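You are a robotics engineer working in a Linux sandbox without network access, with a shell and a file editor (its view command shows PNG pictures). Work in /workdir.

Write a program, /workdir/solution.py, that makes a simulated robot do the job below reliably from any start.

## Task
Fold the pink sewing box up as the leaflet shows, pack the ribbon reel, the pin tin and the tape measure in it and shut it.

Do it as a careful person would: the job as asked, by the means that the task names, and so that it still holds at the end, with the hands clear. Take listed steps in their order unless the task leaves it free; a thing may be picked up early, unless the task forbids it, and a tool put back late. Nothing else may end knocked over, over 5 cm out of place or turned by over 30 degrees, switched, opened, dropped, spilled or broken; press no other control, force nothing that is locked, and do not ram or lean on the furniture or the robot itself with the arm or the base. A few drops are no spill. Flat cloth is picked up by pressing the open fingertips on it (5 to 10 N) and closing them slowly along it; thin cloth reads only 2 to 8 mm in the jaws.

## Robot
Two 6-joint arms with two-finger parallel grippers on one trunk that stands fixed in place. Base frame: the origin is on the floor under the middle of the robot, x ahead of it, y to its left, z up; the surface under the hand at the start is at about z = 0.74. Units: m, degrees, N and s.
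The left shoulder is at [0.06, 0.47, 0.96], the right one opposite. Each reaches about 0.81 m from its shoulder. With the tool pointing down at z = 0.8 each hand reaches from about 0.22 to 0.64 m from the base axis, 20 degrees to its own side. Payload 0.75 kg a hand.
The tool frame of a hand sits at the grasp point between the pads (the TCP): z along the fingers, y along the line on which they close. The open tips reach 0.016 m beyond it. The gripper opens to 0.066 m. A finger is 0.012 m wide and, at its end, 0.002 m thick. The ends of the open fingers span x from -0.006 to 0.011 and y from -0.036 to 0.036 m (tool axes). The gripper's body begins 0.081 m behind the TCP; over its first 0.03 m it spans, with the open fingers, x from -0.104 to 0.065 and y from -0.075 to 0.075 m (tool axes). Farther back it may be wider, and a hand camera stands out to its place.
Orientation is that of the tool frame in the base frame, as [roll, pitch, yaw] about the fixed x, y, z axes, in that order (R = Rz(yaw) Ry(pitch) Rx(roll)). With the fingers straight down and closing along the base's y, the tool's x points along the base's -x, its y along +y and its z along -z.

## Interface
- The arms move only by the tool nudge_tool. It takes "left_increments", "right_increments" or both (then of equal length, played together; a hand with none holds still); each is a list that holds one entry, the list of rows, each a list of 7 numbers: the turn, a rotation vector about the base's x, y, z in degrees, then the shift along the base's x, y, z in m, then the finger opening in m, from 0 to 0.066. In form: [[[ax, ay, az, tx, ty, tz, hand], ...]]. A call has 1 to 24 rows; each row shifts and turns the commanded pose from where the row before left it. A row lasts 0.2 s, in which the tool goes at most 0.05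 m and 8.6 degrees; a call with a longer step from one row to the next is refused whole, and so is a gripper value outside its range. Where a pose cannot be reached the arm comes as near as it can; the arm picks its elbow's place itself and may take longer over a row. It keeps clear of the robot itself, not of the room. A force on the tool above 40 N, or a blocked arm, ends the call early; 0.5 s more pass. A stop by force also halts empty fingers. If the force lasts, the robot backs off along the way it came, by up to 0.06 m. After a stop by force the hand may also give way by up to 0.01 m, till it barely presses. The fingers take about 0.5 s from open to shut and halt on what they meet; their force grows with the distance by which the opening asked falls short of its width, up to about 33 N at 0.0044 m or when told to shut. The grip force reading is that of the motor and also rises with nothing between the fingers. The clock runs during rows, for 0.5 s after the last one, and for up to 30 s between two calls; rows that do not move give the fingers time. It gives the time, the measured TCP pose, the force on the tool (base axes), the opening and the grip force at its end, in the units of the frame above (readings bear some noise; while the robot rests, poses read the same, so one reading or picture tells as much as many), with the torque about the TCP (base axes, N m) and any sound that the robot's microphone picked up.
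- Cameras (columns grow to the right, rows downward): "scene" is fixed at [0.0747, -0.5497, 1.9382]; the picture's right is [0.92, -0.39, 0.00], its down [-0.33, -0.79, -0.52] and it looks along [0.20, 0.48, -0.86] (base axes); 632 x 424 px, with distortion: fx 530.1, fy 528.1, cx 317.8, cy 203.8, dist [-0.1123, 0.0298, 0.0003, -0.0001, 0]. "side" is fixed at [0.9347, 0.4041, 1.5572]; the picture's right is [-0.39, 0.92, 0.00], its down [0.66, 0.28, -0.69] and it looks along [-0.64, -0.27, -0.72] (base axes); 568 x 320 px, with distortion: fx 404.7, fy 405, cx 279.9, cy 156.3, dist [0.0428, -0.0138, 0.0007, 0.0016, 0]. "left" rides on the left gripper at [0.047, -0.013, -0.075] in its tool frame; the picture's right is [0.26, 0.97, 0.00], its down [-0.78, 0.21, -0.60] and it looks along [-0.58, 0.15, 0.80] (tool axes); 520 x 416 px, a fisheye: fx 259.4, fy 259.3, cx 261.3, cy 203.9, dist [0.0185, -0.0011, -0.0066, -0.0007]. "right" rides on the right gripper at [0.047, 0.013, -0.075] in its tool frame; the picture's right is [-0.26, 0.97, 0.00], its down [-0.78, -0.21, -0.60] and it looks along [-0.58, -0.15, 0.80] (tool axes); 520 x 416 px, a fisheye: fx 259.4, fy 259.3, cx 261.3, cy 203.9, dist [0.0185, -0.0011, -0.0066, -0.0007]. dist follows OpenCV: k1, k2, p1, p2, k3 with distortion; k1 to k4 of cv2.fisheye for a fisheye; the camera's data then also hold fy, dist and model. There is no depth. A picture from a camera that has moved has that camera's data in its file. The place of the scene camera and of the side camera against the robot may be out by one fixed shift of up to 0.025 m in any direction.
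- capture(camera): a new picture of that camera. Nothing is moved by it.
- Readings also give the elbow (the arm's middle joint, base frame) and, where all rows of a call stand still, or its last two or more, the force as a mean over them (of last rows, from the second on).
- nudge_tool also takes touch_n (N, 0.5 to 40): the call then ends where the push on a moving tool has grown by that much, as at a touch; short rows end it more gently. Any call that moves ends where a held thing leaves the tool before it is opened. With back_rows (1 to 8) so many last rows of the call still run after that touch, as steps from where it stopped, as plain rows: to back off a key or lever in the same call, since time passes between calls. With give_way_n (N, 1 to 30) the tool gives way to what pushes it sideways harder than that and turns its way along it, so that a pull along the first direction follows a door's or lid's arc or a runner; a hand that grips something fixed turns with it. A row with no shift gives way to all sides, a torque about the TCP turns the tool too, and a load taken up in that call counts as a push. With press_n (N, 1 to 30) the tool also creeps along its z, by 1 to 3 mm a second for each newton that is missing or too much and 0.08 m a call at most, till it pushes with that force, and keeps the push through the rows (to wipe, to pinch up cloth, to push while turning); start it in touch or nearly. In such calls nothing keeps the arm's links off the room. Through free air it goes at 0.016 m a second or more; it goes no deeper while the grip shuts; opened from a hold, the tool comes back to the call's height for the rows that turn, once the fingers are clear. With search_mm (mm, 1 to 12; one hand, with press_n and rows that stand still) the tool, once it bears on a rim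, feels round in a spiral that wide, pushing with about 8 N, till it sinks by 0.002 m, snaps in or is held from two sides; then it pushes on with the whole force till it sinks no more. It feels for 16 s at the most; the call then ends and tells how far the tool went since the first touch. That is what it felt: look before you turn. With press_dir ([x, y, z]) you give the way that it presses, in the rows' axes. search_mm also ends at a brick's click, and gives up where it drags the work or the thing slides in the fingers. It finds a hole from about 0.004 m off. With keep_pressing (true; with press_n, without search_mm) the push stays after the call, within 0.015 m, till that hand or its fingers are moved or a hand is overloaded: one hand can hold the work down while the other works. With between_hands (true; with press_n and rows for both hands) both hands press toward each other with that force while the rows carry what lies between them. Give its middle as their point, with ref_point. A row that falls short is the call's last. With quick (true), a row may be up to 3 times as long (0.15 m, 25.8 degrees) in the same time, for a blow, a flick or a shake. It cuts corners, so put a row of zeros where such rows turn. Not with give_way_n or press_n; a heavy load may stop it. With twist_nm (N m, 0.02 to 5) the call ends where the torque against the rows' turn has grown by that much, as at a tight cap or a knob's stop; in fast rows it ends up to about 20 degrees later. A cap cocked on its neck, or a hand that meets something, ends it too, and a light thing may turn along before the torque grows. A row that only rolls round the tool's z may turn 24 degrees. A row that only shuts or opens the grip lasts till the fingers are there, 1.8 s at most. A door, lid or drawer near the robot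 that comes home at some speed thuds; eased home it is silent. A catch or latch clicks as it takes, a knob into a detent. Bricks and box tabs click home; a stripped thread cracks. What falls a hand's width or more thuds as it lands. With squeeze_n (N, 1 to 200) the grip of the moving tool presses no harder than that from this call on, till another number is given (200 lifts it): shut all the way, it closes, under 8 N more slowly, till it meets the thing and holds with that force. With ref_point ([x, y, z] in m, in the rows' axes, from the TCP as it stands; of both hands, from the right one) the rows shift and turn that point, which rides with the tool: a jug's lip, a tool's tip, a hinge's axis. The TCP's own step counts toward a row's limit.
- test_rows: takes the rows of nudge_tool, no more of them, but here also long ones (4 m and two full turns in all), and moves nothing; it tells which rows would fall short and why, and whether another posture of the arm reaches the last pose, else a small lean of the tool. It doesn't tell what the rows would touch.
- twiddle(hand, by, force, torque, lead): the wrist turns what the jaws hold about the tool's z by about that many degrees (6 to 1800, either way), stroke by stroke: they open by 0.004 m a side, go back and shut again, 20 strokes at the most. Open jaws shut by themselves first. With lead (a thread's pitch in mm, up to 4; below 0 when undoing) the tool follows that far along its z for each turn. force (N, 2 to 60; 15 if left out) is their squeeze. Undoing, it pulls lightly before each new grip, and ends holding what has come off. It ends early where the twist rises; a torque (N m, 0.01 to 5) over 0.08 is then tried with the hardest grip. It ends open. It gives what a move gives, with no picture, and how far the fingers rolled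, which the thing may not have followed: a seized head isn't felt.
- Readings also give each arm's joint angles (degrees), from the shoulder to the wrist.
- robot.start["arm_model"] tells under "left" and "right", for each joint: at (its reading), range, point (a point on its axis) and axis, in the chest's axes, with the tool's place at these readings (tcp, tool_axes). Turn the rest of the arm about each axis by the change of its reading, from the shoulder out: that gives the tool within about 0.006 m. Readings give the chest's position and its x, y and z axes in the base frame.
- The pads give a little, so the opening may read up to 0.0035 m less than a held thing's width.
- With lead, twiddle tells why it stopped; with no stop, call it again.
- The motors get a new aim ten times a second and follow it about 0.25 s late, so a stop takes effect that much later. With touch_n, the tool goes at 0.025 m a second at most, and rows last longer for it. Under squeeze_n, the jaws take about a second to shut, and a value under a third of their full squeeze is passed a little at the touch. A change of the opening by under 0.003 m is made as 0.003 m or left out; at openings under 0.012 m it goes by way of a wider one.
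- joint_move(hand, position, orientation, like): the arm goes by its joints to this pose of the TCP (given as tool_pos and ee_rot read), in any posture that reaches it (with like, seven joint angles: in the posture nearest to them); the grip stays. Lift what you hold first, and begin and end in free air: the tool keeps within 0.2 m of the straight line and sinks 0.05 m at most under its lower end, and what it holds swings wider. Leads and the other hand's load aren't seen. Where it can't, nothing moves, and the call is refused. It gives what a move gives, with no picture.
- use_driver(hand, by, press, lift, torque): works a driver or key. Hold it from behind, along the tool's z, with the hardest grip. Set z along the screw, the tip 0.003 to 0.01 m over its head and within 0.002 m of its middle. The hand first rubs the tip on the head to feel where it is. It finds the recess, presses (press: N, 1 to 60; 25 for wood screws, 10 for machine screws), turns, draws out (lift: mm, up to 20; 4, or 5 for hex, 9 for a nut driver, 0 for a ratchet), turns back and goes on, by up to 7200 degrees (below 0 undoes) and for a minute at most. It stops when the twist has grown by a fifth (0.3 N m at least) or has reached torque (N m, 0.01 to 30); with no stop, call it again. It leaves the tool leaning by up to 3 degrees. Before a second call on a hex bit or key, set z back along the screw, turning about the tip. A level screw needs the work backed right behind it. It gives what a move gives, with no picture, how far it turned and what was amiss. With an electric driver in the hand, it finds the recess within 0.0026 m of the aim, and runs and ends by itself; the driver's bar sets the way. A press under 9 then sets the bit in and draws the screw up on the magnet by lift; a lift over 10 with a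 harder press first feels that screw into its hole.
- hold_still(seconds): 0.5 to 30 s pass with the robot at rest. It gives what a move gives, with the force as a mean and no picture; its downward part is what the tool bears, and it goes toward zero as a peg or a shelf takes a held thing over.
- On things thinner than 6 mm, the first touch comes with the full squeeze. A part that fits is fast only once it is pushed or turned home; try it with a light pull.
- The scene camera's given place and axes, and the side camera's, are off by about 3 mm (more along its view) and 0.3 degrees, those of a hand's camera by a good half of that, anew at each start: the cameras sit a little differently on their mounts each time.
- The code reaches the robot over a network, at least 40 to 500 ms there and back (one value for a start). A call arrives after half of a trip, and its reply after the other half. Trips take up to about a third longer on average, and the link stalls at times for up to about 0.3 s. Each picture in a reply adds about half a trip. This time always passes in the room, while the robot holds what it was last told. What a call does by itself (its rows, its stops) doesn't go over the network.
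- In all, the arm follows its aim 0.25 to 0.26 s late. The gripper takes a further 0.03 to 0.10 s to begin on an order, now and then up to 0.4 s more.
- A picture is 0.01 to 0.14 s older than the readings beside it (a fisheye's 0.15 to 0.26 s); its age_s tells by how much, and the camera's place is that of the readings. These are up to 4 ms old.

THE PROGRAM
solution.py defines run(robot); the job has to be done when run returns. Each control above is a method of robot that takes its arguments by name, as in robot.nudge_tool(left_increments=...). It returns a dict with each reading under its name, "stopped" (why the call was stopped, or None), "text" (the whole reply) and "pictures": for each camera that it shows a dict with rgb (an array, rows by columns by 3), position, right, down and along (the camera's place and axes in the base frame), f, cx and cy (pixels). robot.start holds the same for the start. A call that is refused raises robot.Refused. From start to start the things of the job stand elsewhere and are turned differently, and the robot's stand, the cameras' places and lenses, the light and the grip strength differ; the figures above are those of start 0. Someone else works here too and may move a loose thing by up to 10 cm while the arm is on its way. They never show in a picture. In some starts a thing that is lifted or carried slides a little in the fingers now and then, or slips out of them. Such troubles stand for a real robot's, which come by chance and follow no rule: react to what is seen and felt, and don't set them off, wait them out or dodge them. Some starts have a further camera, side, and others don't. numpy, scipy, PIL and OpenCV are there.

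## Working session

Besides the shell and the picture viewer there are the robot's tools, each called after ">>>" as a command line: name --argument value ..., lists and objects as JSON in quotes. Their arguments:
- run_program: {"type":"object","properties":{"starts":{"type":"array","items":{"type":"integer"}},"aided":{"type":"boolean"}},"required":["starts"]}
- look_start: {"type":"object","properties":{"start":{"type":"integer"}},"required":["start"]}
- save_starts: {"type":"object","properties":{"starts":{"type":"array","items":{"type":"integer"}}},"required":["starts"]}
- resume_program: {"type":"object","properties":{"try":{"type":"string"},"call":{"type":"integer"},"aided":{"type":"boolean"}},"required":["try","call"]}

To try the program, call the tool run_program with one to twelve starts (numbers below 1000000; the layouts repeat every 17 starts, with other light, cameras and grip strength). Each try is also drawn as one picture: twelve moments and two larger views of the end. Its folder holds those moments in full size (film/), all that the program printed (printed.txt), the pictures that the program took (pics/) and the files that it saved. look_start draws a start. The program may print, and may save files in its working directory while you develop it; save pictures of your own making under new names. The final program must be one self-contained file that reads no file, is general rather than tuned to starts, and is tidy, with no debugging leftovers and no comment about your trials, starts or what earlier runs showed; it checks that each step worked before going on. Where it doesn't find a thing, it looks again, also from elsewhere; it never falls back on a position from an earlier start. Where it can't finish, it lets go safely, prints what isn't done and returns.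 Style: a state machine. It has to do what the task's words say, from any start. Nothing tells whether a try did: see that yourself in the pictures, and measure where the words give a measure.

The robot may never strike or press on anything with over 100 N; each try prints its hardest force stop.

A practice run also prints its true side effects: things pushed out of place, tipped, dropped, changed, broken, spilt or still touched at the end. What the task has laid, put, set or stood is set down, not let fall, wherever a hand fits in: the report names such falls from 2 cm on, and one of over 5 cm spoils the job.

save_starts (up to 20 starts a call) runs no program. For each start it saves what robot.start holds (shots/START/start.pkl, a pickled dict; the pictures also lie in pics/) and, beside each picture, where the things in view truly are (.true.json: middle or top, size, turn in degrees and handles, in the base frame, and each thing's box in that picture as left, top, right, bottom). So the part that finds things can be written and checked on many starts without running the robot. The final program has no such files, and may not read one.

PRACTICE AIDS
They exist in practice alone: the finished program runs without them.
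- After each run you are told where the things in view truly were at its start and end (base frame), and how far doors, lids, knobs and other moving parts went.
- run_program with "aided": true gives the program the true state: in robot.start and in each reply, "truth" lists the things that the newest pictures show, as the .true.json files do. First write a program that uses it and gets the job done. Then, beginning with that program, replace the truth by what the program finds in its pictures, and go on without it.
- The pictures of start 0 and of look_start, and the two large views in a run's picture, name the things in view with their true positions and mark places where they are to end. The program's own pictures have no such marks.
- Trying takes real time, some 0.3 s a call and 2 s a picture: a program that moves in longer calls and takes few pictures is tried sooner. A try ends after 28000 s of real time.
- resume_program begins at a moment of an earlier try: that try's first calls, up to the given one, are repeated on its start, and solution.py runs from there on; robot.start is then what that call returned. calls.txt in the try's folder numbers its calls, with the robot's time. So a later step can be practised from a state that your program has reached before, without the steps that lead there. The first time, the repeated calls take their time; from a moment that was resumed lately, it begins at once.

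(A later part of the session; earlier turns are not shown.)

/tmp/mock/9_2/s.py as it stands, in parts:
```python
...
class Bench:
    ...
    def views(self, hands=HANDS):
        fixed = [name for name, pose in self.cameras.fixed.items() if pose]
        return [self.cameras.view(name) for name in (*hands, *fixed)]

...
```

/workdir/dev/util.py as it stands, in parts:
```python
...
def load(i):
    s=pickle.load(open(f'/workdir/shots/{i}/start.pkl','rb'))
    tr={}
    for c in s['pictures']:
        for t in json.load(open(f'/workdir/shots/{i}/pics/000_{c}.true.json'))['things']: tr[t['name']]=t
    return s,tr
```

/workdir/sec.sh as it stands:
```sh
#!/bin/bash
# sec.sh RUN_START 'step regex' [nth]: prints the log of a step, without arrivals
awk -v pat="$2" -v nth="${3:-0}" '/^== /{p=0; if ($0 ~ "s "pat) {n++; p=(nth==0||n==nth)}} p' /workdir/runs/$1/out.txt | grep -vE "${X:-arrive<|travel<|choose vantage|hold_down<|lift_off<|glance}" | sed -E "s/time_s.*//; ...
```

```bash
cd /workdir; ls runs/043_start0 | head -20; grep -n -A22 'def front' runs/043_start0/solution.py 2>/dev/null | head -40; W=230 ./sec.sh 043_start0 'front' 2 | tail -12; cat dev/harness.py | head -120
```

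```text
calls.txt
film
film.png
out.txt
pics
printed.txt
solution.py
states.pkl
views.pkl
1345:    def front(self):
1346-        """Creases the front wall, slips a finger under its edge and lifts it upright."""
1347-        width = 104
1348-        self.park('right')
1349-        edge = Edge(self, 'right', [(0, -200.5), (-15, -200.5)], -90, 24, [(10, 0), (-20, 60), (-118, 88)],
1350-                    FRONT + both('front ear'))
1351-        self.hold_down('left', [(0, 20), (0, 40), (0, 60)], 0.04, edge.poses, 20)
1352-        edge.land()
1353-        if self.box.angles['front'] < 6:
1354-            edge.bear_on(10)
1355-            edge.move(*[edge.arc(width, angle, width, inward, step=0.004)
1356-                        for angle, inward in ((5, 10), (10, 9), (14, 7), (17, 6))], dict(rows=6))
1357-            edge.move(*[edge.arc(width, angle, width, 3, step=0.012) for angle in (14, 10)],
1358-                      edge.at(14, 14, force=SLACK), edge.at(12, 0, force=-2 * UP, step=0.005), brace=2)
1359-        edge.move(edge.at(-3, 0, step=0.003, force=-3 * edge.outward - UP))
1360-        edge.move(*[edge.ramp(width, *stop, step=0.005) for stop in ((12, 7, 4), (22, 10, 4), (35, 14, 3))],
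1361-                  *[edge.ramp(width, *stop, step=0.01) for stop in ((50, 16, 2), (70, 16, 1), (95, 16, 0))], dict(rows=10))
1362-        edge.move(*[edge.ramp(width, angle, 16, 0, step=0.02) for angle in (75, 55, 35)],
1363-                  edge.at(0, 60, force=SLACK), brace=0)
1364-        self.lift_off('left')
1365-        self.look({'front': 46, 'top': 7})
1366-
1367-    def knee(self):
== call 280 446s front 
   choose __init__<front:1349 right [[0 -200] 24 12 -90] 16 straight 
  291 461s land<front:1352 |L [4 58 8] e[0 -1 1] F[4 -4 20] w40.2 |R [8 -180 20] e[2 1 9] F[-11 -13 18] w66.0 ||
  292 464s bear_on<front:1354 |L [4 58 8] e[0 -1 1] F[5 4 27] w40.5 |R [4 -167 20] e[-2 4 -1] F[-2 -16 5] w66.0 ||
  293 468s front:1355 |L [4 58 8] e[0 -1 1] F[4 3 28] w40.8 |R [3 -160 50] e[-2 3 0] F[-3 -11 -5] w66.0 || fr:7 to:11 in:11
  294 470s front:1357 |L [4 58 8] e[0 -1 1] F[2 1 22] w40.8 |R [8 -179 20] e[2 1 0] F[-3 -3 8] w66.0 || fr:-0 to:0 in:0
  295 471s front:1359 |L [4 58 8] e[0 -1 1] F[3 1 24] w40.8 |R [6 -167 20] e[1 -3 0] F[-8 -15 7] w66.0 ||
  297 480s front:1360 |L [4 59 8] e[0 0 1] F[2 0 27] w40.8 |R [4 -45 111] e[-2 2 1] F[-8 -14 0] w65.7 || to:11
  298 482s front:1362 |L [4 59 8] e[0 0 1] F[4 -2 29] w40.8 |R [6 -167 80] e[1 0 0] F[8 9 -4] w65.7 ||
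  LOOK 13 v112 share 0.89  (362 137 4.6) d(2 -2 -0.4) to:10/11 s+:86/86 f+:86/85 b+:95/92 s-:93/83 f-:84/85 b-:81/87


# ================================================================ development harness (never in the final build)
import base64 as _b64, pickle as _pk, sys as _sys, time as _time, traceback as _tb, copy as _copy, zlib as _z
np.set_printoptions(precision=1, suppress=True, linewidth=250)
_NAMES = {'front wall': 'front', 'wall top': 'top', 'inner wall': 'inner', 'back wall': 'back', 'lid': 'lid', 'lid flap': 'flap'}
for _k, _n in ((-1, 'left'), (1, 'right')):
    _NAMES.update({_n + ' side': ('side', _k), _n + ' front ear': ('front ear', _k), _n + ' back ear': ('back ear', _k), _n + ' lid wing': ('wing', _k)})
_STEPS = 'calibrate survey slide crease side ears square front knee wrap drag clear back wing flap pack shut recover'.split()
class _D: n = 0; out = []; truth = {}; fresh = set(); views = []; looks = []; states = {}; job = None; mock = False; t = 0; state = ''; last = None; cpu = 0; stop = None
def _short(n): return n[:2] if isinstance(n, str) else n[0][0] + '-+'[n[1] > 0]
def _P(*a): _D.out.append(' '.join(str(x) for x in a))
def _tbox():
    b = _D.truth.get('pink sewing box')
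    if b is None: return None
    ang = {_NAMES[n[16:]]: t['now'] for n, t in _D.truth.items() if n[16:] in _NAMES}
    return Box((*b['centre'][:2], b['yaw']), ang)
def _bs(b, ref=None):
    if b is None: return ''
    fresh = {_NAMES[n[16:]] for n in _D.fresh if n[16:] in _NAMES}
    s = '(%.0f %.0f %.1f)' % (b.place[0] * 1e3, b.place[1] * 1e3, b.place[2])
    if ref is not None: s += ' d(%.0f %.0f %.1f)' % tuple((b.place - ref.place) * [1e3, 1e3, 1])
    for n, a in b.angles.items():
        if abs(a) > 2.5 or ref is not None and abs(ref.angles[n]) > 2.5:
            s += ' %s%.0f' % (_short(n) + ':', a) + ('' if ref is None else ('/' if n in fresh else '?') + '%.0f' % ref.angles[n])
    return s
class _Counted:
    def __init__(s, r): s.r = r; s.start = r.start; s.Refused = r.Refused; s.see(r.start)
    def see(s, rep):
        for t in rep.get('truth') or []: _D.truth[t['name']] = t; _D.fresh.add(t['name'])
        if 'left_tool_pos' in rep: _D.last = {k: v for k, v in rep.items() if k not in ('pictures', 'arm_model', 'truth')}
        _D.t = rep.get('time_s', _D.t)
    def __getattr__(s, k):
        f = getattr(s.r, k)
        def call(*a, **kw):
            _D.n += 1
            if k != 'capture': _D.fresh = set()
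            rep = f(*a, **kw); s.see(rep)
            if rep.get('stopped'): _P('   !! STOP', _D.n, rep['text'][:260].replace('\n', ' | '))
            heard = re.search(r'[^\n.]*heard[^\n.]*', rep.get('text', ''))
            if heard: _P('   !! SOUND', _D.n, heard[0][-80:])
            return rep
        return call
def _where():
    f, o = _sys._getframe(2), []
    while f and f.f_code.co_name not in ('run', '_step'):
        if f.f_code.co_name not in ('move', 'go', '_move', '_log'): o.append('%s:%d' % (f.f_code.co_name, f.f_lineno))
        f = f.f_back
    return '<'.join([x.split(':')[0] for x in o[:-1]] + o[-1:])
_move0 = Rig.move
def _move(s, ways, *a, **k):
    w = _where(); _D.where = w
    try: _move0(s, ways, *a, **k)
    finally:
        job, t = _D.job, _tbox(); o = '  %d %.0fs %s' % (_D.n, _D.t, w)
        for h in HANDS:
            if h in ways or h in job.busy:
                b = job.box or WORLD; arm = s.arms[h]
                o += ' |%s %s e%s F%s w%.1f' % (h[0].upper(), b.local(arm.pose()[0]).round().astype(int), (arm.error() @ b.axes * 1e3).round().astype(int), (np.array(s.reply[h + '_wrist_force']) @ b.axes).round().astype(int), s.opening(h) * 1e3)
        if t is not None and not _D.mock:
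            p = getattr(_D, 'prev', t); d = (t.place - p.place) * [1e3, 1e3, 1]; o += ' ||'
            if np.abs(d).max() > 1.1: o += ' box+%s' % d.round().astype(int)
            if _D.truth['pink sewing box'].get('tilt', 0) > 1: o += ' tilt%s' % _D.truth['pink sewing box']['tilt']
            o += ''.join(' %s:%.0f' % (_short(n), x) for n, x in t.angles.items() if abs(x - p.angles[n]) > 2)
            _D.prev = Box(t.place if np.abs(d).max() > 1.1 else p.place, {n: x if abs(x - p.angles[n]) > 2 else p.angles[n] for n, x in t.angles.items()})
        _P(re.sub(r'\[ +', '[', re.sub(r'(?<=\S)  +', ' ', o)))
Rig.move = _move
_view0 = Cameras.view
def _view(s, name):
    v = _view0(s, name); v.number = len(_D.views)
    lens = {k: x for k, x in v.lens.items() if k != 'rgb'}
    _D.views.append(dict(call=_D.n, cam=name, state=_D.state, where=_where(), lens=lens, png=cv2.imencode('.png', np.asarray(v.lens['rgb']))[1], pose=(v.origin, v.axes), doubt=v.doubt, clear=cv2.imencode('.png', np.uint8(v.clear))[1], truth=dict(_D.truth), fresh=set(_D.fresh), q={h: (a.q, a.offset, a.gap) for h, a in s.rig.arms.items()}))
    return v
Cameras.view = _view
def _wrap(cls, name, after):
    f = getattr(cls, name)
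    def _log(s, *a, **k):
        first, before, t0 = len(_D.views), getattr(s, 'box', None), _time.process_time()
        r = f(s, *a, **k); after(s, r, first, before, _time.process_time() - t0, *a, **k); return r
    setattr(cls, name, _log)
def _measured(s, fit, first, before, cpu, views, expect, *a, **k):
    _P('  LOOK %d v%d share %.2f found %d cpu %.1f' % (len(_D.looks), views[0].number, fit.share, fit.found, cpu), _bs(fit.box, _tbox()))
    _D.looks.append(dict(views=[v.number for v in views], before=(before.place, before.angles), expect=expect, after=(fit.box.place, fit.box.angles), state=_D.state))
_wrap(Bench, 'measure', _measured)
_wrap(Bench, 'glance', lambda s, r, first, before, cpu, *a, **k: _D.mock or _P('  glance v%d' % first, (s.box.place - before.place) * [1e3, 1e3, 1], 'vs truth', '' if _tbox() is None else (s.box.place - _tbox().place) * [1e3, 1e3, 1]))
_wrap(Cameras, 'sight', lambda s, r, first, before, cpu, hand, *a: _P('  sight v%d' % first, hand, len(s.sightings), 'discord %.1f' % s.discord, np.degrees(s.errors[hand][:6]), _bs(r, _tbox())))
_choose0 = Room.choose
def _choose(s, options, poses, *a, **k):
    w = _where(); t0 = _time.process_time()
    try: r = _choose0(s, options, poses, *a, **k)
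    except Fault:
        if options:
            rank = sorted([(min((v, n) for way in poses(*o[1:]) for n, v in s.margins(way).items()), o[1:]) for o in options[::max(1, len(options) // 150)]], key=lambda x: -x[0][0])
            _P('   !! NOROOM', w, [(round(m[0]), m[1], _tidy(o)) for m, o in rank[:3]])
        raise
    cpu = _time.process_time() - t0; m = min((v, n) for way in poses(*r) for n, v in s.margins(way).items())
    _P('   choose', w, s.arm.hand, _tidy(r), '%.0f %s' % m, 'cpu %.1f' % cpu, '!! TIGHT' * bool(m[0] < 2)); return r
def _tidy(o): return str([np.round(x).astype(int).tolist() for x in o]).replace(',', '')
Room.choose = _choose
_find0 = find_thing
def find_thing(name, view, middle, reach, *a, **k):
    r = _find0(name, view, middle, reach, *a, **k); t = _D.truth.get(name.replace('tray', 'notions tray'))
    _P('  find', name, 'v%d' % view.number, None if r is None else r * [1e3, 1e3, 1], 'truth', t and (np.array(t['centre']) * 1e3, t['yaw'], t.get('tilt'))); return r
class _Stop(Exception): pass
def _snapshot(job):
    return _copy.deepcopy(dict(n=_D.n, job={k: v for k, v in job.__dict__.items() if k not in ('rig', 'arms', 'cameras', 'box')}, box=job.box and (job.box.place, job.box.angles), arms={h: a.__dict__ for h, a in job.arms.items()},
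                cameras={k: v for k, v in job.cameras.__dict__.items() if k not in ('rig', 'outline')}, clicks=job.rig.clicks, truth=_D.truth, last=_D.last))
def _stepper(name):
    f = getattr(Job, name)
    def _step(job, *a):
        if _sys._getframe(1).f_code.co_name != 'run': return f(job, *a)
        _D.state = ' '.join(map(str, (name, *a))); snap = _snapshot(job); snap['job']['tries'][(name, *a)] -= 1; _D.states[_D.n] = snap
        _P('== call %d %.0fs %s' % (_D.n, _D.t, _D.state), job.goal * [1e3, 1e3, 1] if name in ('slide', 'drag', 'clear') else '')
        if name == _UNTIL or name == 'recover' and job.tries['recover',] > _FAULTS: raise _Stop
        try: return f(job, *a)
        except Fault as e: _P('   !! FAULT', _D.state, e, [x.lineno for x in _tb.extract_tb(e.__traceback__)][1:]); raise
    setattr(Job, name, _step)
for _n in _STEPS:
    if hasattr(Job, _n): _stepper(_n)
_init0 = Job.__init__
```

```bash
cd /workdir; ls; ls runs | sed 's/_start.*//' | uniq | tr '\n' ' '; echo; grep -ohE 'fr:(9[2-9]|1[0-9][0-9])[^|]*' runs/*/out.txt | head -20; ls *.md notes* 2>/dev/null
```

```text
_e.py
build.py
dev
ed.py
last.sh
lk.py
mk.sh
mockall.sh
o.sh
ov.sh
pics
runs
sec.sh
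sheet.py
shots
solution.py
src
start0
tr.sh
v
zoom.py
002 003 004 005 006 007 008 009 010 011 012 013 014 015 016 017 018 019 020 021 022 023 024 025 026 027 028 029 030 031 032 033 034 035 036 037 039 040 041 042 043 044 
fr:97/90 to:92/60 in:93/119 ba:38/38 li:7/8 s+:91/88 f+:91?90 b+:92/90 s-:86/88 f-:80?90 b-:86/89 w-:3?1
fr:96/90 to:91/60 in:93/119 ba:35/36 li:8/8 fl:-17/-15 s+:91/88 f+:92?90 b+:91/90 w+:86?86 s-:87/88 f-:80?90 b-:85/89 w-:3?1
fr:94/90 to:91/60 in:93/119 ba:35/38 li:10?6 fl:-20/-16 s+:92/88 f+:91?90 b+:91/90 w+:86?86 s-:87/88 f-:79?90 b-:86/89 w-:84/87
fr:92/90 to:92/61 in:93/119 ba:40/38 li:5/8 s+:90/88 f+:89?90 b+:92/90 s-:87/88 f-:92/90 b-:82/83
fr:92/90 to:89/82 in:93/98 ba:34/36 li:11?8 fl:71/69 s+:91/90 f+:90?90 b+:90/90 w+:86?87 s-:90/90 f-:90/90 b-:89/90 w-:83?87
fr:94/90 to:93/82 in:93/97 ba:90/89 li:92/93 fl:90/87 s+:95/90 f+:85?90 b+:91?90 w+:86/88 s-:96/90 f-:91?90 b-:89/90 w-:81/88
fr:93/90 to:90/84 in:104/96 s+:90/89 f+:89/90 b+:93/93 s-:91/90 f-:90/90 b-:89/91
fr:94/90 to:89/84 in:103/96 ba:39/38 li:7/8 s+:91/89 f+:93?90 b+:94/93 s-:89/90 f-:90?90 b-:89/91
fr:94/90 to:89/84 in:103/96 ba:37/38 li:8/8 fl:-15/-15 s+:91/89 f+:94?90 b+:94/93 w+:84?86 s-:89/90 f-:91?90 b-:90/91
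fr:94/90 to:90/84 in:103/96 ba:36/38 li:9?7 fl:-20/-19 s+:91/89 f+:94?90 b+:94/93 w+:85?86 s-:88/90 f-:91?90 b-:89/91 w-:87/87
fr:93/90 to:90/84 in:104/96 ba:35/36 li:9?8 fl:70/70 s+:91/89 f+:93?90 b+:95/93 w+:87?86 s-:89/90 f-:92?90 b-:90/91 w-:87/87
fr:95/89 to:90/84 in:104/95 ba:34/35 li:10/7 fl:70/70 s+:91?89 f+:95?90 b+:95/93 w+:87/86 s-:89?90 f-:79?90 b-:89/91 w-:87/87
fr:93/89 to:88/84 in:102/95 ba:89/90 li:92/92 fl:90/88 s+:93/90 f+:96?90 b+:95/93 w+:87/88 s-:97/90 f-:6?90 b-:90/91 w-:87/88
fr:93/90 to:91/81 in:91/99 ba:38/38 li:8?8 fl:-11/-14 s+:91/89 f+:88?90 b+:90/88 w+:83?86 s-:88/89 f-:90/90 b-:90/90 w-:9?1
fr:93/90 to:91/81 in:90/99 ba:36/38 li:9?6 fl:-16/-14 s+:91/89 f+:86?90 b+:89/88 w+:84?86 s-:86/89 f-:85/90 b-:89/90 w-:85?86
fr:92/90 to:91/81 in:90/99 ba:34/36 li:11?8 fl:67/69 s+:90/89 f+:87?90 b+:88/88 w+:84?86 s-:87/89 f-:82/90 b-:89/90 w-:84?86
fr:97/90 to:93/80 in:33/98 ba:33/36 li:12/8 fl:67/69 s+:91?89 f+:89?90 b+:88/88 w+:85/86 s-:90?89 f-:88?90 b-:88/90 w-:85/86
fr:92/90 to:90/83 in:92/97 ba:-4/0 li:8?-0 fl:0?21 s+:92/90 f+:95?90 b+:88/90 s-:93/90 f-:90/90 b-:88/88
fr:92/90 to:89/81 in:94/98 ba:32/35 li:10/7 fl:70/69 s+:92?90 f+:90?90 b+:92/92 w+:85/86 s-:91/90 f-:-9?90 b-:90/90 w-:85/85
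fr:92/90 to:87/81 in:93/98 ba:32/35 li:10/7 fl:69/69 s+:91?90 f+:90?90 b+:92/92 w+:85/86 s-:90?90 f-:-9?90 b-:89/90 w-:85/85
```

```bash
cd /workdir; for d in runs/0{1,2,3}*; do f=$d/out.txt; [ -f $f ] || f=$d/printed.txt; [ -f $f ] && echo "$d $(wc -l < $f) $(grep -cE 'knee' $d/solution.py) $(grep -oE '(fr|front)[a-z ]*[:=] ?(8|9)[0-9][^|]{0,40}' $f | sed -n '1p;3p;6p' | tr '\n' ';' | cut -c1-150)"; done | head -60
```

```text
runs/010_start9 13 0 
runs/011_start9 38 0 
runs/012_start9 34 0 
runs/013_start9 35 0 
runs/014_start9 39 0 
runs/015_start9 12 0 
runs/016_start9 50 0 
runs/017_start9 40 0 
runs/018_start15 1 0 
runs/019_start15 69 0 
runs/020_start15 33 0 
runs/021_start15 22 0 
runs/022_start15 8 0 
runs/023_start15 13 0 
runs/024_start15 22 0 
runs/025_start15 53 0 
runs/026_start15 51 0 
runs/027_start15 110 0 
runs/028_start15 35 5 
runs/029_start15 73 5 
runs/030_start15 95 5 
runs/031_start15 19 4 
runs/032_start15 33 4 
runs/033_start15 32 4 
runs/034_start15 37 4 
runs/035_start15 75 4 
runs/036_start15 13 4 
runs/037_start15 34 4 
runs/039_start1 148 4 
runs/039_start14 126 4 
runs/039_start16 157 4 
runs/039_start2 135 4 
runs/039_start4 132 4 
runs/039_start9 135 4 
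```

```bash
cd /workdir; for r in 013_start9 014_start9 016_start9 017_start9 025_start15 026_start15 027_start15; do f=runs/$r/out.txt; [ -f $f ] || f=runs/$r/printed.txt; echo "## $r"; grep -iE 'top|inner|to:|wt' $f | cut -c1-210 | sed -n '1,200p' | awk 'NR%4==1' | head -7; done
```

```text
## 013_start9
## 014_start9
   TEXT ['stopped in row 2 (left hand): the force on the tool passed its limit at 40 N (the readings are from after the stop); the commanded pose is now the measured one']
## 016_start9
top [-11.    2.7 -11.    2.7] o 0.0 gf 23.2 F [-2.7  5.2 25.7]
## 017_start9
## 025_start15
## 026_start15
15 [-8.8 32.6] dz 1.0 F [  2. -10.  -1.]     {'ls': 80.2, 'lfe': 85.0, 'fw': 1.8, 'wt': 19.6, 'lbe': 83.5, 'iw': 15.0, 'rs': 74.0, 'rfe': 80.8, 'llw': 1.4, 'rlw': 1.3, 'rbe': 81.4} [0.394, 0.134, 0.741] 9.0 0
    {'ls': 80.2, 'lfe': 85.0, 'wt': 7.2, 'lbe': 83.5, 'rs': 74.0, 'rfe': 80.7, 'llw': 1.4, 'rlw': 1.3, 'rbe': 81.4} [0.394, 0.134, 0.741] 9.0 0
    {'ls': 79.8, 'lfe': 85.0, 'wt': 7.2, 'lbe': 83.5, 'rs': 74.0, 'rfe': 80.7, 'llw': 1.4, 'rlw': 1.3, 'rbe': 81.4} [0.394, 0.133, 0.741] 9.0 0
## 027_start15
18 [-30.3  44.5] dz 1.4 F [-1. -0. -5.]     {'ls': 80.2, 'lfe': 85.0, 'wt': 9.7, 'lbe': 83.5, 'iw': 3.3, 'rs': 74.0, 'rfe': 80.8, 'llw': 1.3, 'rlw': 1.3, 'rbe': 81.4} [0.395, 0.133, 0.741] 10.0 0
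95 [-121.7   92.2] dz 1.4 F [-12. -16.   0.]     {'ls': 79.8, 'lfe': 90.4, 'fw': 88.8, 'wt': 21.5, 'lbe': 83.5, 'iw': 11.0, 'rs': 74.0, 'rfe': 92.4, 'llw': 1.3, 'rlw': 1.3, 'rbe': 81.4} [0.395, 0.132, 0.741] 10
up [   8.6 -103.8   95.4] err [ 2.8 -2.8 -0.6] 0.0 22.0 [-8. -8.  3.]     {'ls': 79.5, 'lfe': 87.0, 'fw': 79.3, 'wt': 15.0, 'lbe': 83.4, 'iw': 6.9, 'rs': 74.0, 'rfe': 86.0, 'llw': 1.3, 'rlw': 1.3, 'rbe': 81.2} 
down2 [ 14.6 -76.2  51.7] err [0. 0. 0.] 0.0216 1.6 [-3. -3.  5.]     {'ls': 66.5, 'lfe': 147.1, 'fw': 105.6, 'wt': 6.2, 'lbe': 83.4, 'iw': 1.4, 'rs': 66.5, 'rfe': 147.0, 'llw': 1.3, 'rlw': 1.3, 'rbe': 81.2} [0
   see wrapped {'ls': 66.1, 'lfe': 86.3, 'fw': 58.1, 'wt': 13.0, 'lbe': 83.1, 'iw': 4.8, 'rs': 66.1, 'rfe': 84.0, 'llw': 1.3, 'rlw': 1.3, 'rbe': 81.0} [0.396, 0.076, 0.742] 8.0 0
10 [-10.1  49.2] dz 3.5 F [-0.  1. -5.]     {'ls': 66.1, 'lfe': 86.3, 'fw': 57.5, 'wt': 13.0, 'lbe': 83.1, 'iw': 4.8, 'rs': 66.1, 'rfe': 84.0, 'llw': 1.3, 'rlw': 1.3, 'rbe': 81.0} [0.397, 0.07, 0.742] 8.0 0
   TEXT ['stopped in row 6 (left hand): the force on the tool passed its limit at 41 N (the readings are from after the stop); the commanded pose is now the measured one']
```

```bash
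cd /workdir; W=230 ./sec.sh 044_start38 'wrap' 1 | tail -8; W=230 ./sec.sh 044_start38 'back' 1;  W=230 ./sec.sh 044_start38 'back' 2; W=230 ./sec.sh 044_start37 'back' 1; ls runs/044_start38/film
```

```text
  355 574s ease<press_tabs<wrap:1429 |L [4 66 5] e[1 0 1] F[1 2 18] w29.7 |R [-14 -92 10] e[0 0 -1] F[-3 -4 6] w8.8 ||
  356 575s press_tabs<wrap:1429 |L [4 66 5] e[1 0 1] F[0 2 19] w29.7 |R [-13 -93 9] e[0 -1 -1] F[-3 -2 -6] w24.9 || in:98
  357 576s press_tabs<wrap:1429 |L [4 66 5] e[1 0 1] F[1 1 20] w29.7 |R [-13 -90 24] e[1 1 0] F[-1 -3 -6] w24.9 ||
  358 577s press_tabs<wrap:1429 |L [4 66 5] e[1 0 1] F[1 3 18] w29.7 |R [-13 -90 25] e[2 1 1] F[10 10 -6] w24.9 ||
  359 578s press_tabs<wrap:1429 |L [4 66 5] e[1 0 1] F[0 2 18] w29.7 |R [-15 -91 24] e[-1 0 0] F[10 11 -6] w24.9 ||
  360 580s grip_card<press_tabs<wrap:1429 |L [4 66 5] e[1 0 1] F[0 2 16] w29.7 |R [-15 -92 24] e[-1 -1 0] F[1 3 7] w8.4 || fr:90
  361 580s press_tabs<wrap:1429 |L [4 66 5] e[1 0 1] F[2 1 16] w29.7 |R [-15 -92 24] e[-1 -1 0] F[-1 -1 9] w8.4 ||
  LOOK 16 v127 share 0.84  (355 53 14.4) d(1 1 0.4) fr:90/90 to:90/82 in:90/98 s+:89/90 f+:90/90 b+:89/90 s-:93/90 f-:90/90 b-:86/88
== call 198 294s ears back ear 
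   choose ears:1312 left [0 12 20 -90] 24 leaflet 
   choose ears:1312 left [0 4 160 90] 8 stand 
  212 320s ears:1321 |L [35 60 40] e[1 5 -1] F[-9 9 3] w60.1 |R [-2 -56 10] e[0 1 1] F[-6 -4 20] w40.0 || s+:84 b+:153
  214 329s ears:1324 |L [35 113 97] e[-2 1 -3] F[-3 0 -6] w60.1 |R [-2 -56 10] e[0 1 1] F[-7 -5 21] w40.0 || s+:81 b+:90
  218 337s ears:1321 |L [-35 56 36] e[-1 2 -1] F[-5 9 2] w60.1 |R [-2 -56 10] e[0 1 1] F[-6 -5 20] w40.0 || b-:151
  220 346s ears:1324 |L [-38 114 99] e[-1 1 -1] F[-2 1 -8] w60.1 |R [-2 -56 10] e[0 1 1] F[-7 -6 21] w40.0 || s-:82 b-:88
  LOOK 9 v84 share 0.90  (357 132 4.6) d(2 2 0.6) s+:81/81 f+:-14/-12 b+:90/90 s-:81/82 f-:-4/-13 b-:87/88
== call 367 586s back 
   choose __init__<back:1473 left [[0 370] 36 4 90] 12 stand 
  368 588s back:1477 |R [-19 -98 24] e[-2 -2 0] F[8 9 -3] w8.4 || box+[0 -3 0] tilt7 ba:-3
  372 596s back:1479 |L [8 322 41] e[2 4 -1] F[-6 5 3] w66.0 |R [-16 -105 24] e[1 -8 0] F[8 4 -4] w8.4 || box+[4 -6 0] tilt6
  373 598s back:1480 |L [6 294 144] e[0 -1 2] F[-1 0 -8] w65.8 |R [-17 -101 24] e[0 -8 0] F[-8 -12 13] w8.4 || fl:14 w-:-0
  375 606s back:1482 |L [5 -20 267] e[-1 -3 -2] F[-6 13 -4] w65.8 |R [-17 -101 24] e[0 -8 0] F[-8 -12 13] w8.4 || box+[-1 2 0] ba:0
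  376 611s back:1483 |L [8 276 300] e[2 2 0] F[1 0 -7] w65.8 |R [-17 -101 24] e[0 -8 0] F[-8 -11 12] w8.4 ||
  LOOK 17 v131 share 0.83  (358 46 14.0) d(2 2 0.0) fr:91/90 to:89/82 in:90/98 li:5?-0 fl:0?14 s+:91/90 f+:92?90 b+:87/90 s-:91/90 f-:90/90 b-:86/88
== call 199 304s ears back ear 
   choose ears:1312 left [0 12 20 90] 72 reach 
   choose ears:1312 left [0 8 160 90] 10 stand 
  212 326s ears:1321 |L [36 59 41] e[2 3 0] F[-9 9 3] w59.2 |R [1 -56 11] e[1 1 1] F[0 3 19] w39.8 || b+:149
  214 335s ears:1324 |L [39 114 101] e[2 2 1] F[-2 1 -5] w59.2 |R [1 -56 11] e[1 1 1] F[0 2 19] w39.8 || s+:84 b+:88
  218 346s ears:1321 |L [-33 58 37] e[1 4 -2] F[-6 10 3] w59.2 |R [1 -56 11] e[1 1 1] F[1 3 20] w39.8 || b-:153
  220 355s ears:1324 |L [-35 115 100] e[1 2 0] F[-2 1 -7] w59.2 |R [1 -56 11] e[1 1 1] F[1 1 19] w39.8 || s-:83 b-:90
  LOOK 9 v84 share 0.85  (385 135 4.2) d(-2 2 0.2) s+:84/84 f+:-12/-11 b+:88/88 s-:84/83 f-:-15/-14 b-:89/90 w-:14?1
00_0s.png
01_38s.png
02_79s.png
03_140s.png
04_201s.png
05_284s.png
06_364s.png
07_428s.png
08_502s.png
09_544s.png
10_646s.png
11_726s.png
```

```bash
cd /workdir; grep -h 'find tape' runs/044_start40/out.txt | cut -c1-150 | head -14; echo; grep -h 'find tape' runs/044_start47/out.txt | cut -c1-150| head -14; sed -n 1,135p src/b_sight.py
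```

```text
  find tape measure v16 [ 511. -198.    0.] truth (array([ 513., -197.,  753.]), 75.0, 0)
  find tape measure v18 [ 511.6 -199.7    0. ] truth (array([ 513., -197.,  753.]), 75.0, 0)
  find tape measure v19 [ 512.6 -273.7    0. ] truth (array([ 513., -271.,  753.]), 75.0, 0)
  find tape measure v162 [ 510.6 -273.7    0. ] truth (array([ 513., -271.,  753.]), 75.0, 0)
  find tape measure v163 [ 513.6 -273.7    0. ] truth (array([ 513., -271.,  753.]), 75.0, 0)
  find tape measure v164 None truth (array([385.,  93., 752.]), 164.0, 0)
  find tape measure v169 None truth (array([385.,  93., 752.]), 164.0, 0)
  find tape measure v170 None truth (array([385.,  93., 752.]), 164.0, 0)
  find tape measure v171 None truth (array([385.,  93., 752.]), 164.0, 0)
  find tape measure v172 None truth (array([385.,  93., 752.]), 164.0, 0)
  find tape measure v177 None truth (array([385.,  93., 752.]), 164.0, 0)
  find tape measure v178 None truth (array([385.,  93., 752.]), 164.0, 0)
  find tape measure v179 None truth (array([385.,  93., 752.]), 164.0, 0)
  find tape measure v180 None truth (array([385.,  93., 752.]), 164.0, 0)

  find tape measure v16 [ 357. -332.    0.] truth (array([ 367., -330.,  753.]), -31.0, 0)
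  find tape measure v167 [ 357. -330.    0.] truth (array([ 367., -329.,  753.]), -31.0, 0)
  find tape measure v168 [ 358. -330.    0.] truth (array([ 367., -329.,  753.]), -31.0, 0)
  find tape measure v169 None truth (array([367.,  93., 752.]), 88.0, 0)
  find tape measure v174 [363.1  91.5   0. ] truth (array([367.,  93., 752.]), 88.0, 0)
  find tape measure v175 None truth (array([367.,  93., 752.]), 88.0, 0)
  find tape measure v180 [362.1  90.5   0. ] truth (array([367.,  93., 752.]), 88.0, 0)
  find tape measure v181 None truth (array([367.,  93., 752.]), 88.0, 0)
  find tape measure v186 [363.1  90.5   0. ] truth (array([367.,  93., 752.]), 88.0, 0)
  find tape measure v187 None truth (array([367.,  93., 752.]), 88.0, 0)
# ---------------------------------------------------------------- pictures

TABLE_TINT = np.array([0.07, -0.14])
WORKPLACE = np.mgrid[0.26:0.6:0.006, -0.36:0.6:0.006, TABLE:1].reshape(3, 1, -1).transpose(1, 2, 0)


def sample(image, pixels):
    return cv2.remap(image, pixels.astype(np.float32), None, cv2.INTER_LINEAR)


class View:
    """A picture, its camera's pose, and how far that pose may be out (m, rad)."""

    def __init__(self, picture, pose=None, doubt=(0.015, 0.006)):
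        self.lens, self.doubt = picture, np.repeat(doubt, 3)
        self.origin, self.axes = pose or self.stated_pose(picture)
        colour = cv2.GaussianBlur(np.asarray(picture['rgb'], np.float32), (0, 0), 0.7) + 3
        tint, table = np.log(colour[..., ::2] / colour[..., 1:2]), TABLE_TINT
        self.light = colour.max(2)
        pixels = self.project(WORKPLACE)
        bright = sample(tint, pixels)[np.abs(sample(self.light, pixels) - 170) < 80]
        for reach in (0.16, 0.1, 0.07):
            table = np.median([table, *bright[np.linalg.norm(bright - table, axis=1) < reach]], axis=0)
        # Colours are logarithms of ratios to green, with the table top as white.
        self.red, self.blue = (tint[..., k] - np.float32(table[k]) for k in (0, 1))
        self.pink = self.red + self.blue
        self.clear = (cv2.dilate(self.light, np.ones((5, 5))) > 40).astype(np.float32)

    @staticmethod
    def stated_pose(picture):
        left, _, right = np.linalg.svd(np.column_stack([picture[key] for key in ('right', 'down', 'along')]))
        return np.array(picture['position'], float), left @ right

    def project(self, points, error=np.zeros(6)):
        lens, k = self.lens, self.lens['dist']
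        x, y, z = np.moveaxis((points - self.origin - error[:3]) @ rotation(error[3:]) @ self.axes, -1, 0)
        radius = np.hypot(x, y) + 1e-12
        angle = np.arctan2(radius, z)
        if lens['model'] == 'fisheye':
            scale = angle * np.polyval([*k[3::-1], 1], np.minimum(angle, 1.3) ** 2) / radius
            x, y = x * scale, y * scale
        else:
            scale = np.tan(np.minimum(angle, 1.3)) / radius
            x, y = x * scale, y * scale
            square = np.minimum(x * x + y * y, 1.2)
            scale = np.polyval([k[4], k[1], k[0], 1], square)
            x, y = (x * scale + 2 * k[2] * x * y + k[3] * (square + 2 * x * x),
                    y * scale + 2 * k[3] * x * y + k[2] * (square + 2 * y * y))
        return np.stack([lens['cx'] + lens['f'] * x, lens['cy'] + lens['fy'] * y], -1)

    def hide(self, arm, own):
        """Marks what an arm covers; of the arm that bears the camera, only the fingers are in view."""
        place, tool = arm.pose()
        body, *fingers = np.split(hand_cloud(dict(p=place, R=tool, gap=arm.gap)), [len(BODY), -len(FINGER)])
        parts = [finger[k:k + 12] for finger in fingers for k in range(0, len(FINGER) - 6, 6)]
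        if not own:
            shoulder, elbow, wrist = chain(arm.hand, arm.q + arm.offset)[3][1:4]
            joints = np.vstack([np.linspace(shoulder, elbow, 10), np.linspace(elbow, wrist, 10)])
            parts += [body] + [joint + cage(*[(-26, 26)] * 3) * MM for joint in joints]
        for part in parts:
            if ((part - self.origin) @ self.axes[:, 2]).mean() > 0:
                hull = cv2.convexHull(self.project(part).astype(np.int32))
                cv2.fillConvexPoly(self.clear, hull, 0)
                cv2.polylines(self.clear, [hull], True, 0, 5)

    def from_above(self, image, middle, reach, cell, height):
        """The image laid on a square of the level plane, zero where it is hidden; rows go along y."""
        ticks = np.arange(-round(reach / cell), round(reach / cell) + 1) * cell
        x, y = np.meshgrid(middle[0] + ticks, middle[1] + ticks)
        return sample(np.float32(image) * self.clear, self.project(np.stack([x, y, np.full_like(x, height)], -1)))

    def card(self):
        return np.where((self.pink > 0.22) & (self.blue > 0) & (self.red > 0), 1.0, -1.0) * (self.light > 50)

    def reel(self):
        return np.clip((-self.pink - 0.25) / 0.12, -1, 1) - 2 * (self.red > -0.08) * (self.pink < -0.25)

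    def tin(self):
        return np.clip((np.minimum(self.blue - self.red, 2 * self.blue) - 0.55) / 0.15, -1, 1)

    def tape(self):
        return np.clip((np.minimum(self.red - self.blue, 2 * self.red) - 0.2) / 0.15, -1, 1)

    def tray(self):
        grey = np.clip((self.blue - self.red - 0.14) / 0.06, -1, 1)
        return np.maximum.reduce([grey, self.reel(), self.tape()])


def find_shape(score, outline, middle, cell, yaws, margin):
    """Where an outline (mm) best covers a map's positive cells: (share of a full match, x, y, yaw)."""
    outline, ring = np.array(outline) * MM / cell, int(margin * MM / cell)
    half, best = int(np.linalg.norm(outline, axis=1).max()) + ring + 2, (-np.inf,)
    for yaw in yaws:
        shape = np.zeros((2 * half + 1,) * 2, np.uint8)
        cv2.fillPoly(shape, [np.int32(np.round(16 * (outline @ about(UP, yaw)[:2, :2].T + half)))], 1, shift=4)
        kernel = np.float32(2.0 * shape - cv2.dilate(shape, cv2.getStructuringElement(2, (2 * ring + 1,) * 2)))
        match = cv2.filter2D(np.float32(score), -1, kernel, borderType=cv2.BORDER_CONSTANT) / np.abs(kernel).sum()
        peak = np.array(cv2.minMaxLoc(cv2.GaussianBlur(match, (0, 0), 0.004 / cell))[3])
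        best = max(best, (float(match.max()), *(peak - len(score) // 2) * cell + middle[:2], yaw))
    return best


def disc(radius):
    return [radius * heading(angle)[:2] for angle in range(0, 360, 15)]


# name: its colour, its outline, the turns in which it looks different, the height at which it is seen
THINGS = {'ribbon reel': (View.reel, disc(28), [0], 0.016),
          'pin tin': (View.tin, mirrored([(36, -24), (36, 24)]), range(0, 180, 3), 0.013),
          'tape measure': (View.tape, disc(27), [0], 0.013),
          'tray': (View.tray, mirrored([(65, -130), (65, 130)]), range(0, 180, 3), 0.007)}
NOTIONS = {'ribbon reel': 0.052, 'pin tin': 0.044, 'tape measure': 0.05}  # their widths in the jaws
TRAY_FLOOR, TRAY_RIM, NOTION_HEIGHT = 0.004, 0.009, 0.019


def footprint(name, place, height=TABLE, growth=1):
    return growth * filled(THINGS[name][1]) * [MM, MM, 0] @ about(UP, place[2]).T + [*place[:2], height]


def find_thing(name, view, middle, reach):
    """Its (x, y, yaw); None unless the view shows it well and nearly whole."""
    colour, outline, yaws, height = THINGS[name]
    size, image, place = np.linalg.norm(outline, axis=1).max() * MM, colour(view), middle
    for span, cell in ((reach + size + 0.02, max(0.004, size / 20)), (size + 0.03, max(0.001, size / 60))):
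        score = view.from_above(image, place, span, cell, TABLE + height)
        match, *place = find_shape(score, outline, np.array(place), cell, yaws, max(12, 170 * size))
    shown = sample(view.clear, view.project(footprint(name, place, TABLE + height, 1 + 0.01 / size))[None]).mean()
    return np.array(place) if match > 0.55 and shown > 0.8 else None


def find_box(views, box, reach, swing):
    """A coarse search round the box's place for where it covers the pink: (share of a full match, box)."""
    middles = np.array([box.on(name, *SURFACE[name].mean(0)) for name in PANELS])
    solid = box.local(box.cloud()[::12]) * MM
    grid = np.mgrid[-0.2:0.2:0.02, -0.26:0.43:0.02, 0:1].reshape(3, -1).T
```

```bash
cd /workdir; cat dev/vt.py | head -60; cat > dev/tp.py <<'EOF'
import pickle,cv2,numpy as np,sys
ims=[]
for a in sys.argv[1:]:
    r,vs=a.split(':'); d=pickle.load(open(f'runs/{r}/views.pkl','rb')); V=d['views'] if isinstance(d,dict) else d[0]
    for v in vs.split(','):
        im=cv2.imdecode(V[int(v)]['png'],1)[...,::-1].copy(); cv2.putText(im,f'{r} v{v}',(5,15),0,.5,(255,255,255)); ims.append(cv2.resize(im,(520,416)))
while len(ims)%3: ims.append(ims[0]*0)
cv2.imwrite('v/a.png',np.vstack([np.hstack(ims[i:i+3]) for i in range(0,len(ims),3)]))
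EOF
python3 dev/tp.py 044_start40:163,164,169 044_start47:168,169,174
```

```text
import pickle,glob,time,sys,numpy as np,cv2
np.set_printoptions(precision=1,suppress=True,linewidth=220)
exec(open('/workdir/src/a_base.py').read()+open('/workdir/src/b_sight.py').read())
NAMES={'front wall':'front','wall top':'top','inner wall':'inner','back wall':'back','lid':'lid','lid flap':'flap'}
for k,n in ((-1,'left'),(1,'right')): NAMES.update({n+' side':('side',k),n+' front ear':('front ear',k),n+' back ear':('back ear',k),n+' lid wing':('wing',k)})
def short(n): return n[:2] if isinstance(n,str) else n[0][0]+'-+'[n[1]>0]
def true_box(tr):
    b=tr['pink sewing box']; return Box((*b['centre'][:2],b['yaw']),{NAMES[n[16:]]:t['now'] for n,t in tr.items() if n[16:] in NAMES})
OL=Outline()
def draw(view,box,err=np.zeros(6),k=2,size=(560,440),text=''):
    im=(255*(view.lens['rgb']/255.)**0.8*(0.5+0.5*view.clear[...,None])).astype(np.uint8)
    pts=OL.seen_from(box,view.origin)[0]; seen,J,miss=OL.match(box,{},view,err,np.zeros(9)); px=view.project(pts,err)[seen]
    if view.lens['model']=='fisheye': k=size[0]/520; c=np.array([260,size[1]/k/2])
    else: c=view.project(box.at(0,70,20))
    M=np.array([[k,0,size[0]/2-k*c[0]],[0,k,size[1]/2-k*c[1]]]); im=cv2.warpAffine(im,M,size,flags=cv2.INTER_CUBIC)
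    for p,m in zip(px,miss): cv2.circle(im,tuple(np.round(16*(M@[*p,1])).astype(int).tolist()),20,(0,255,0) if abs(m)<2 else (255,0,0),-1,cv2.LINE_AA,4)
    cv2.putText(im,text,(4,size[1]-8),0,0.5,(255,255,0),1); return im
def sheet(ims,n=3):
    ims=list(ims)
    while len(ims)%n: ims.append(ims[0]*0)
    cv2.imwrite('/workdir/v/a.png',np.vstack([np.hstack(ims[i:i+n]) for i in range(0,len(ims),n)])[...,::-1])
def runlog(run): return pickle.load(open(sorted(glob.glob('/workdir/runs/'+run))[-1]+'/views.pkl','rb'))
def mkview(d):
    v=View(dict(d['lens'],rgb=cv2.imdecode(d['png'],1)),d['pose']); v.doubt=d['doubt']; v.clear=np.float32(cv2.imdecode(d['clear'],0)); v.d=d; return v
```

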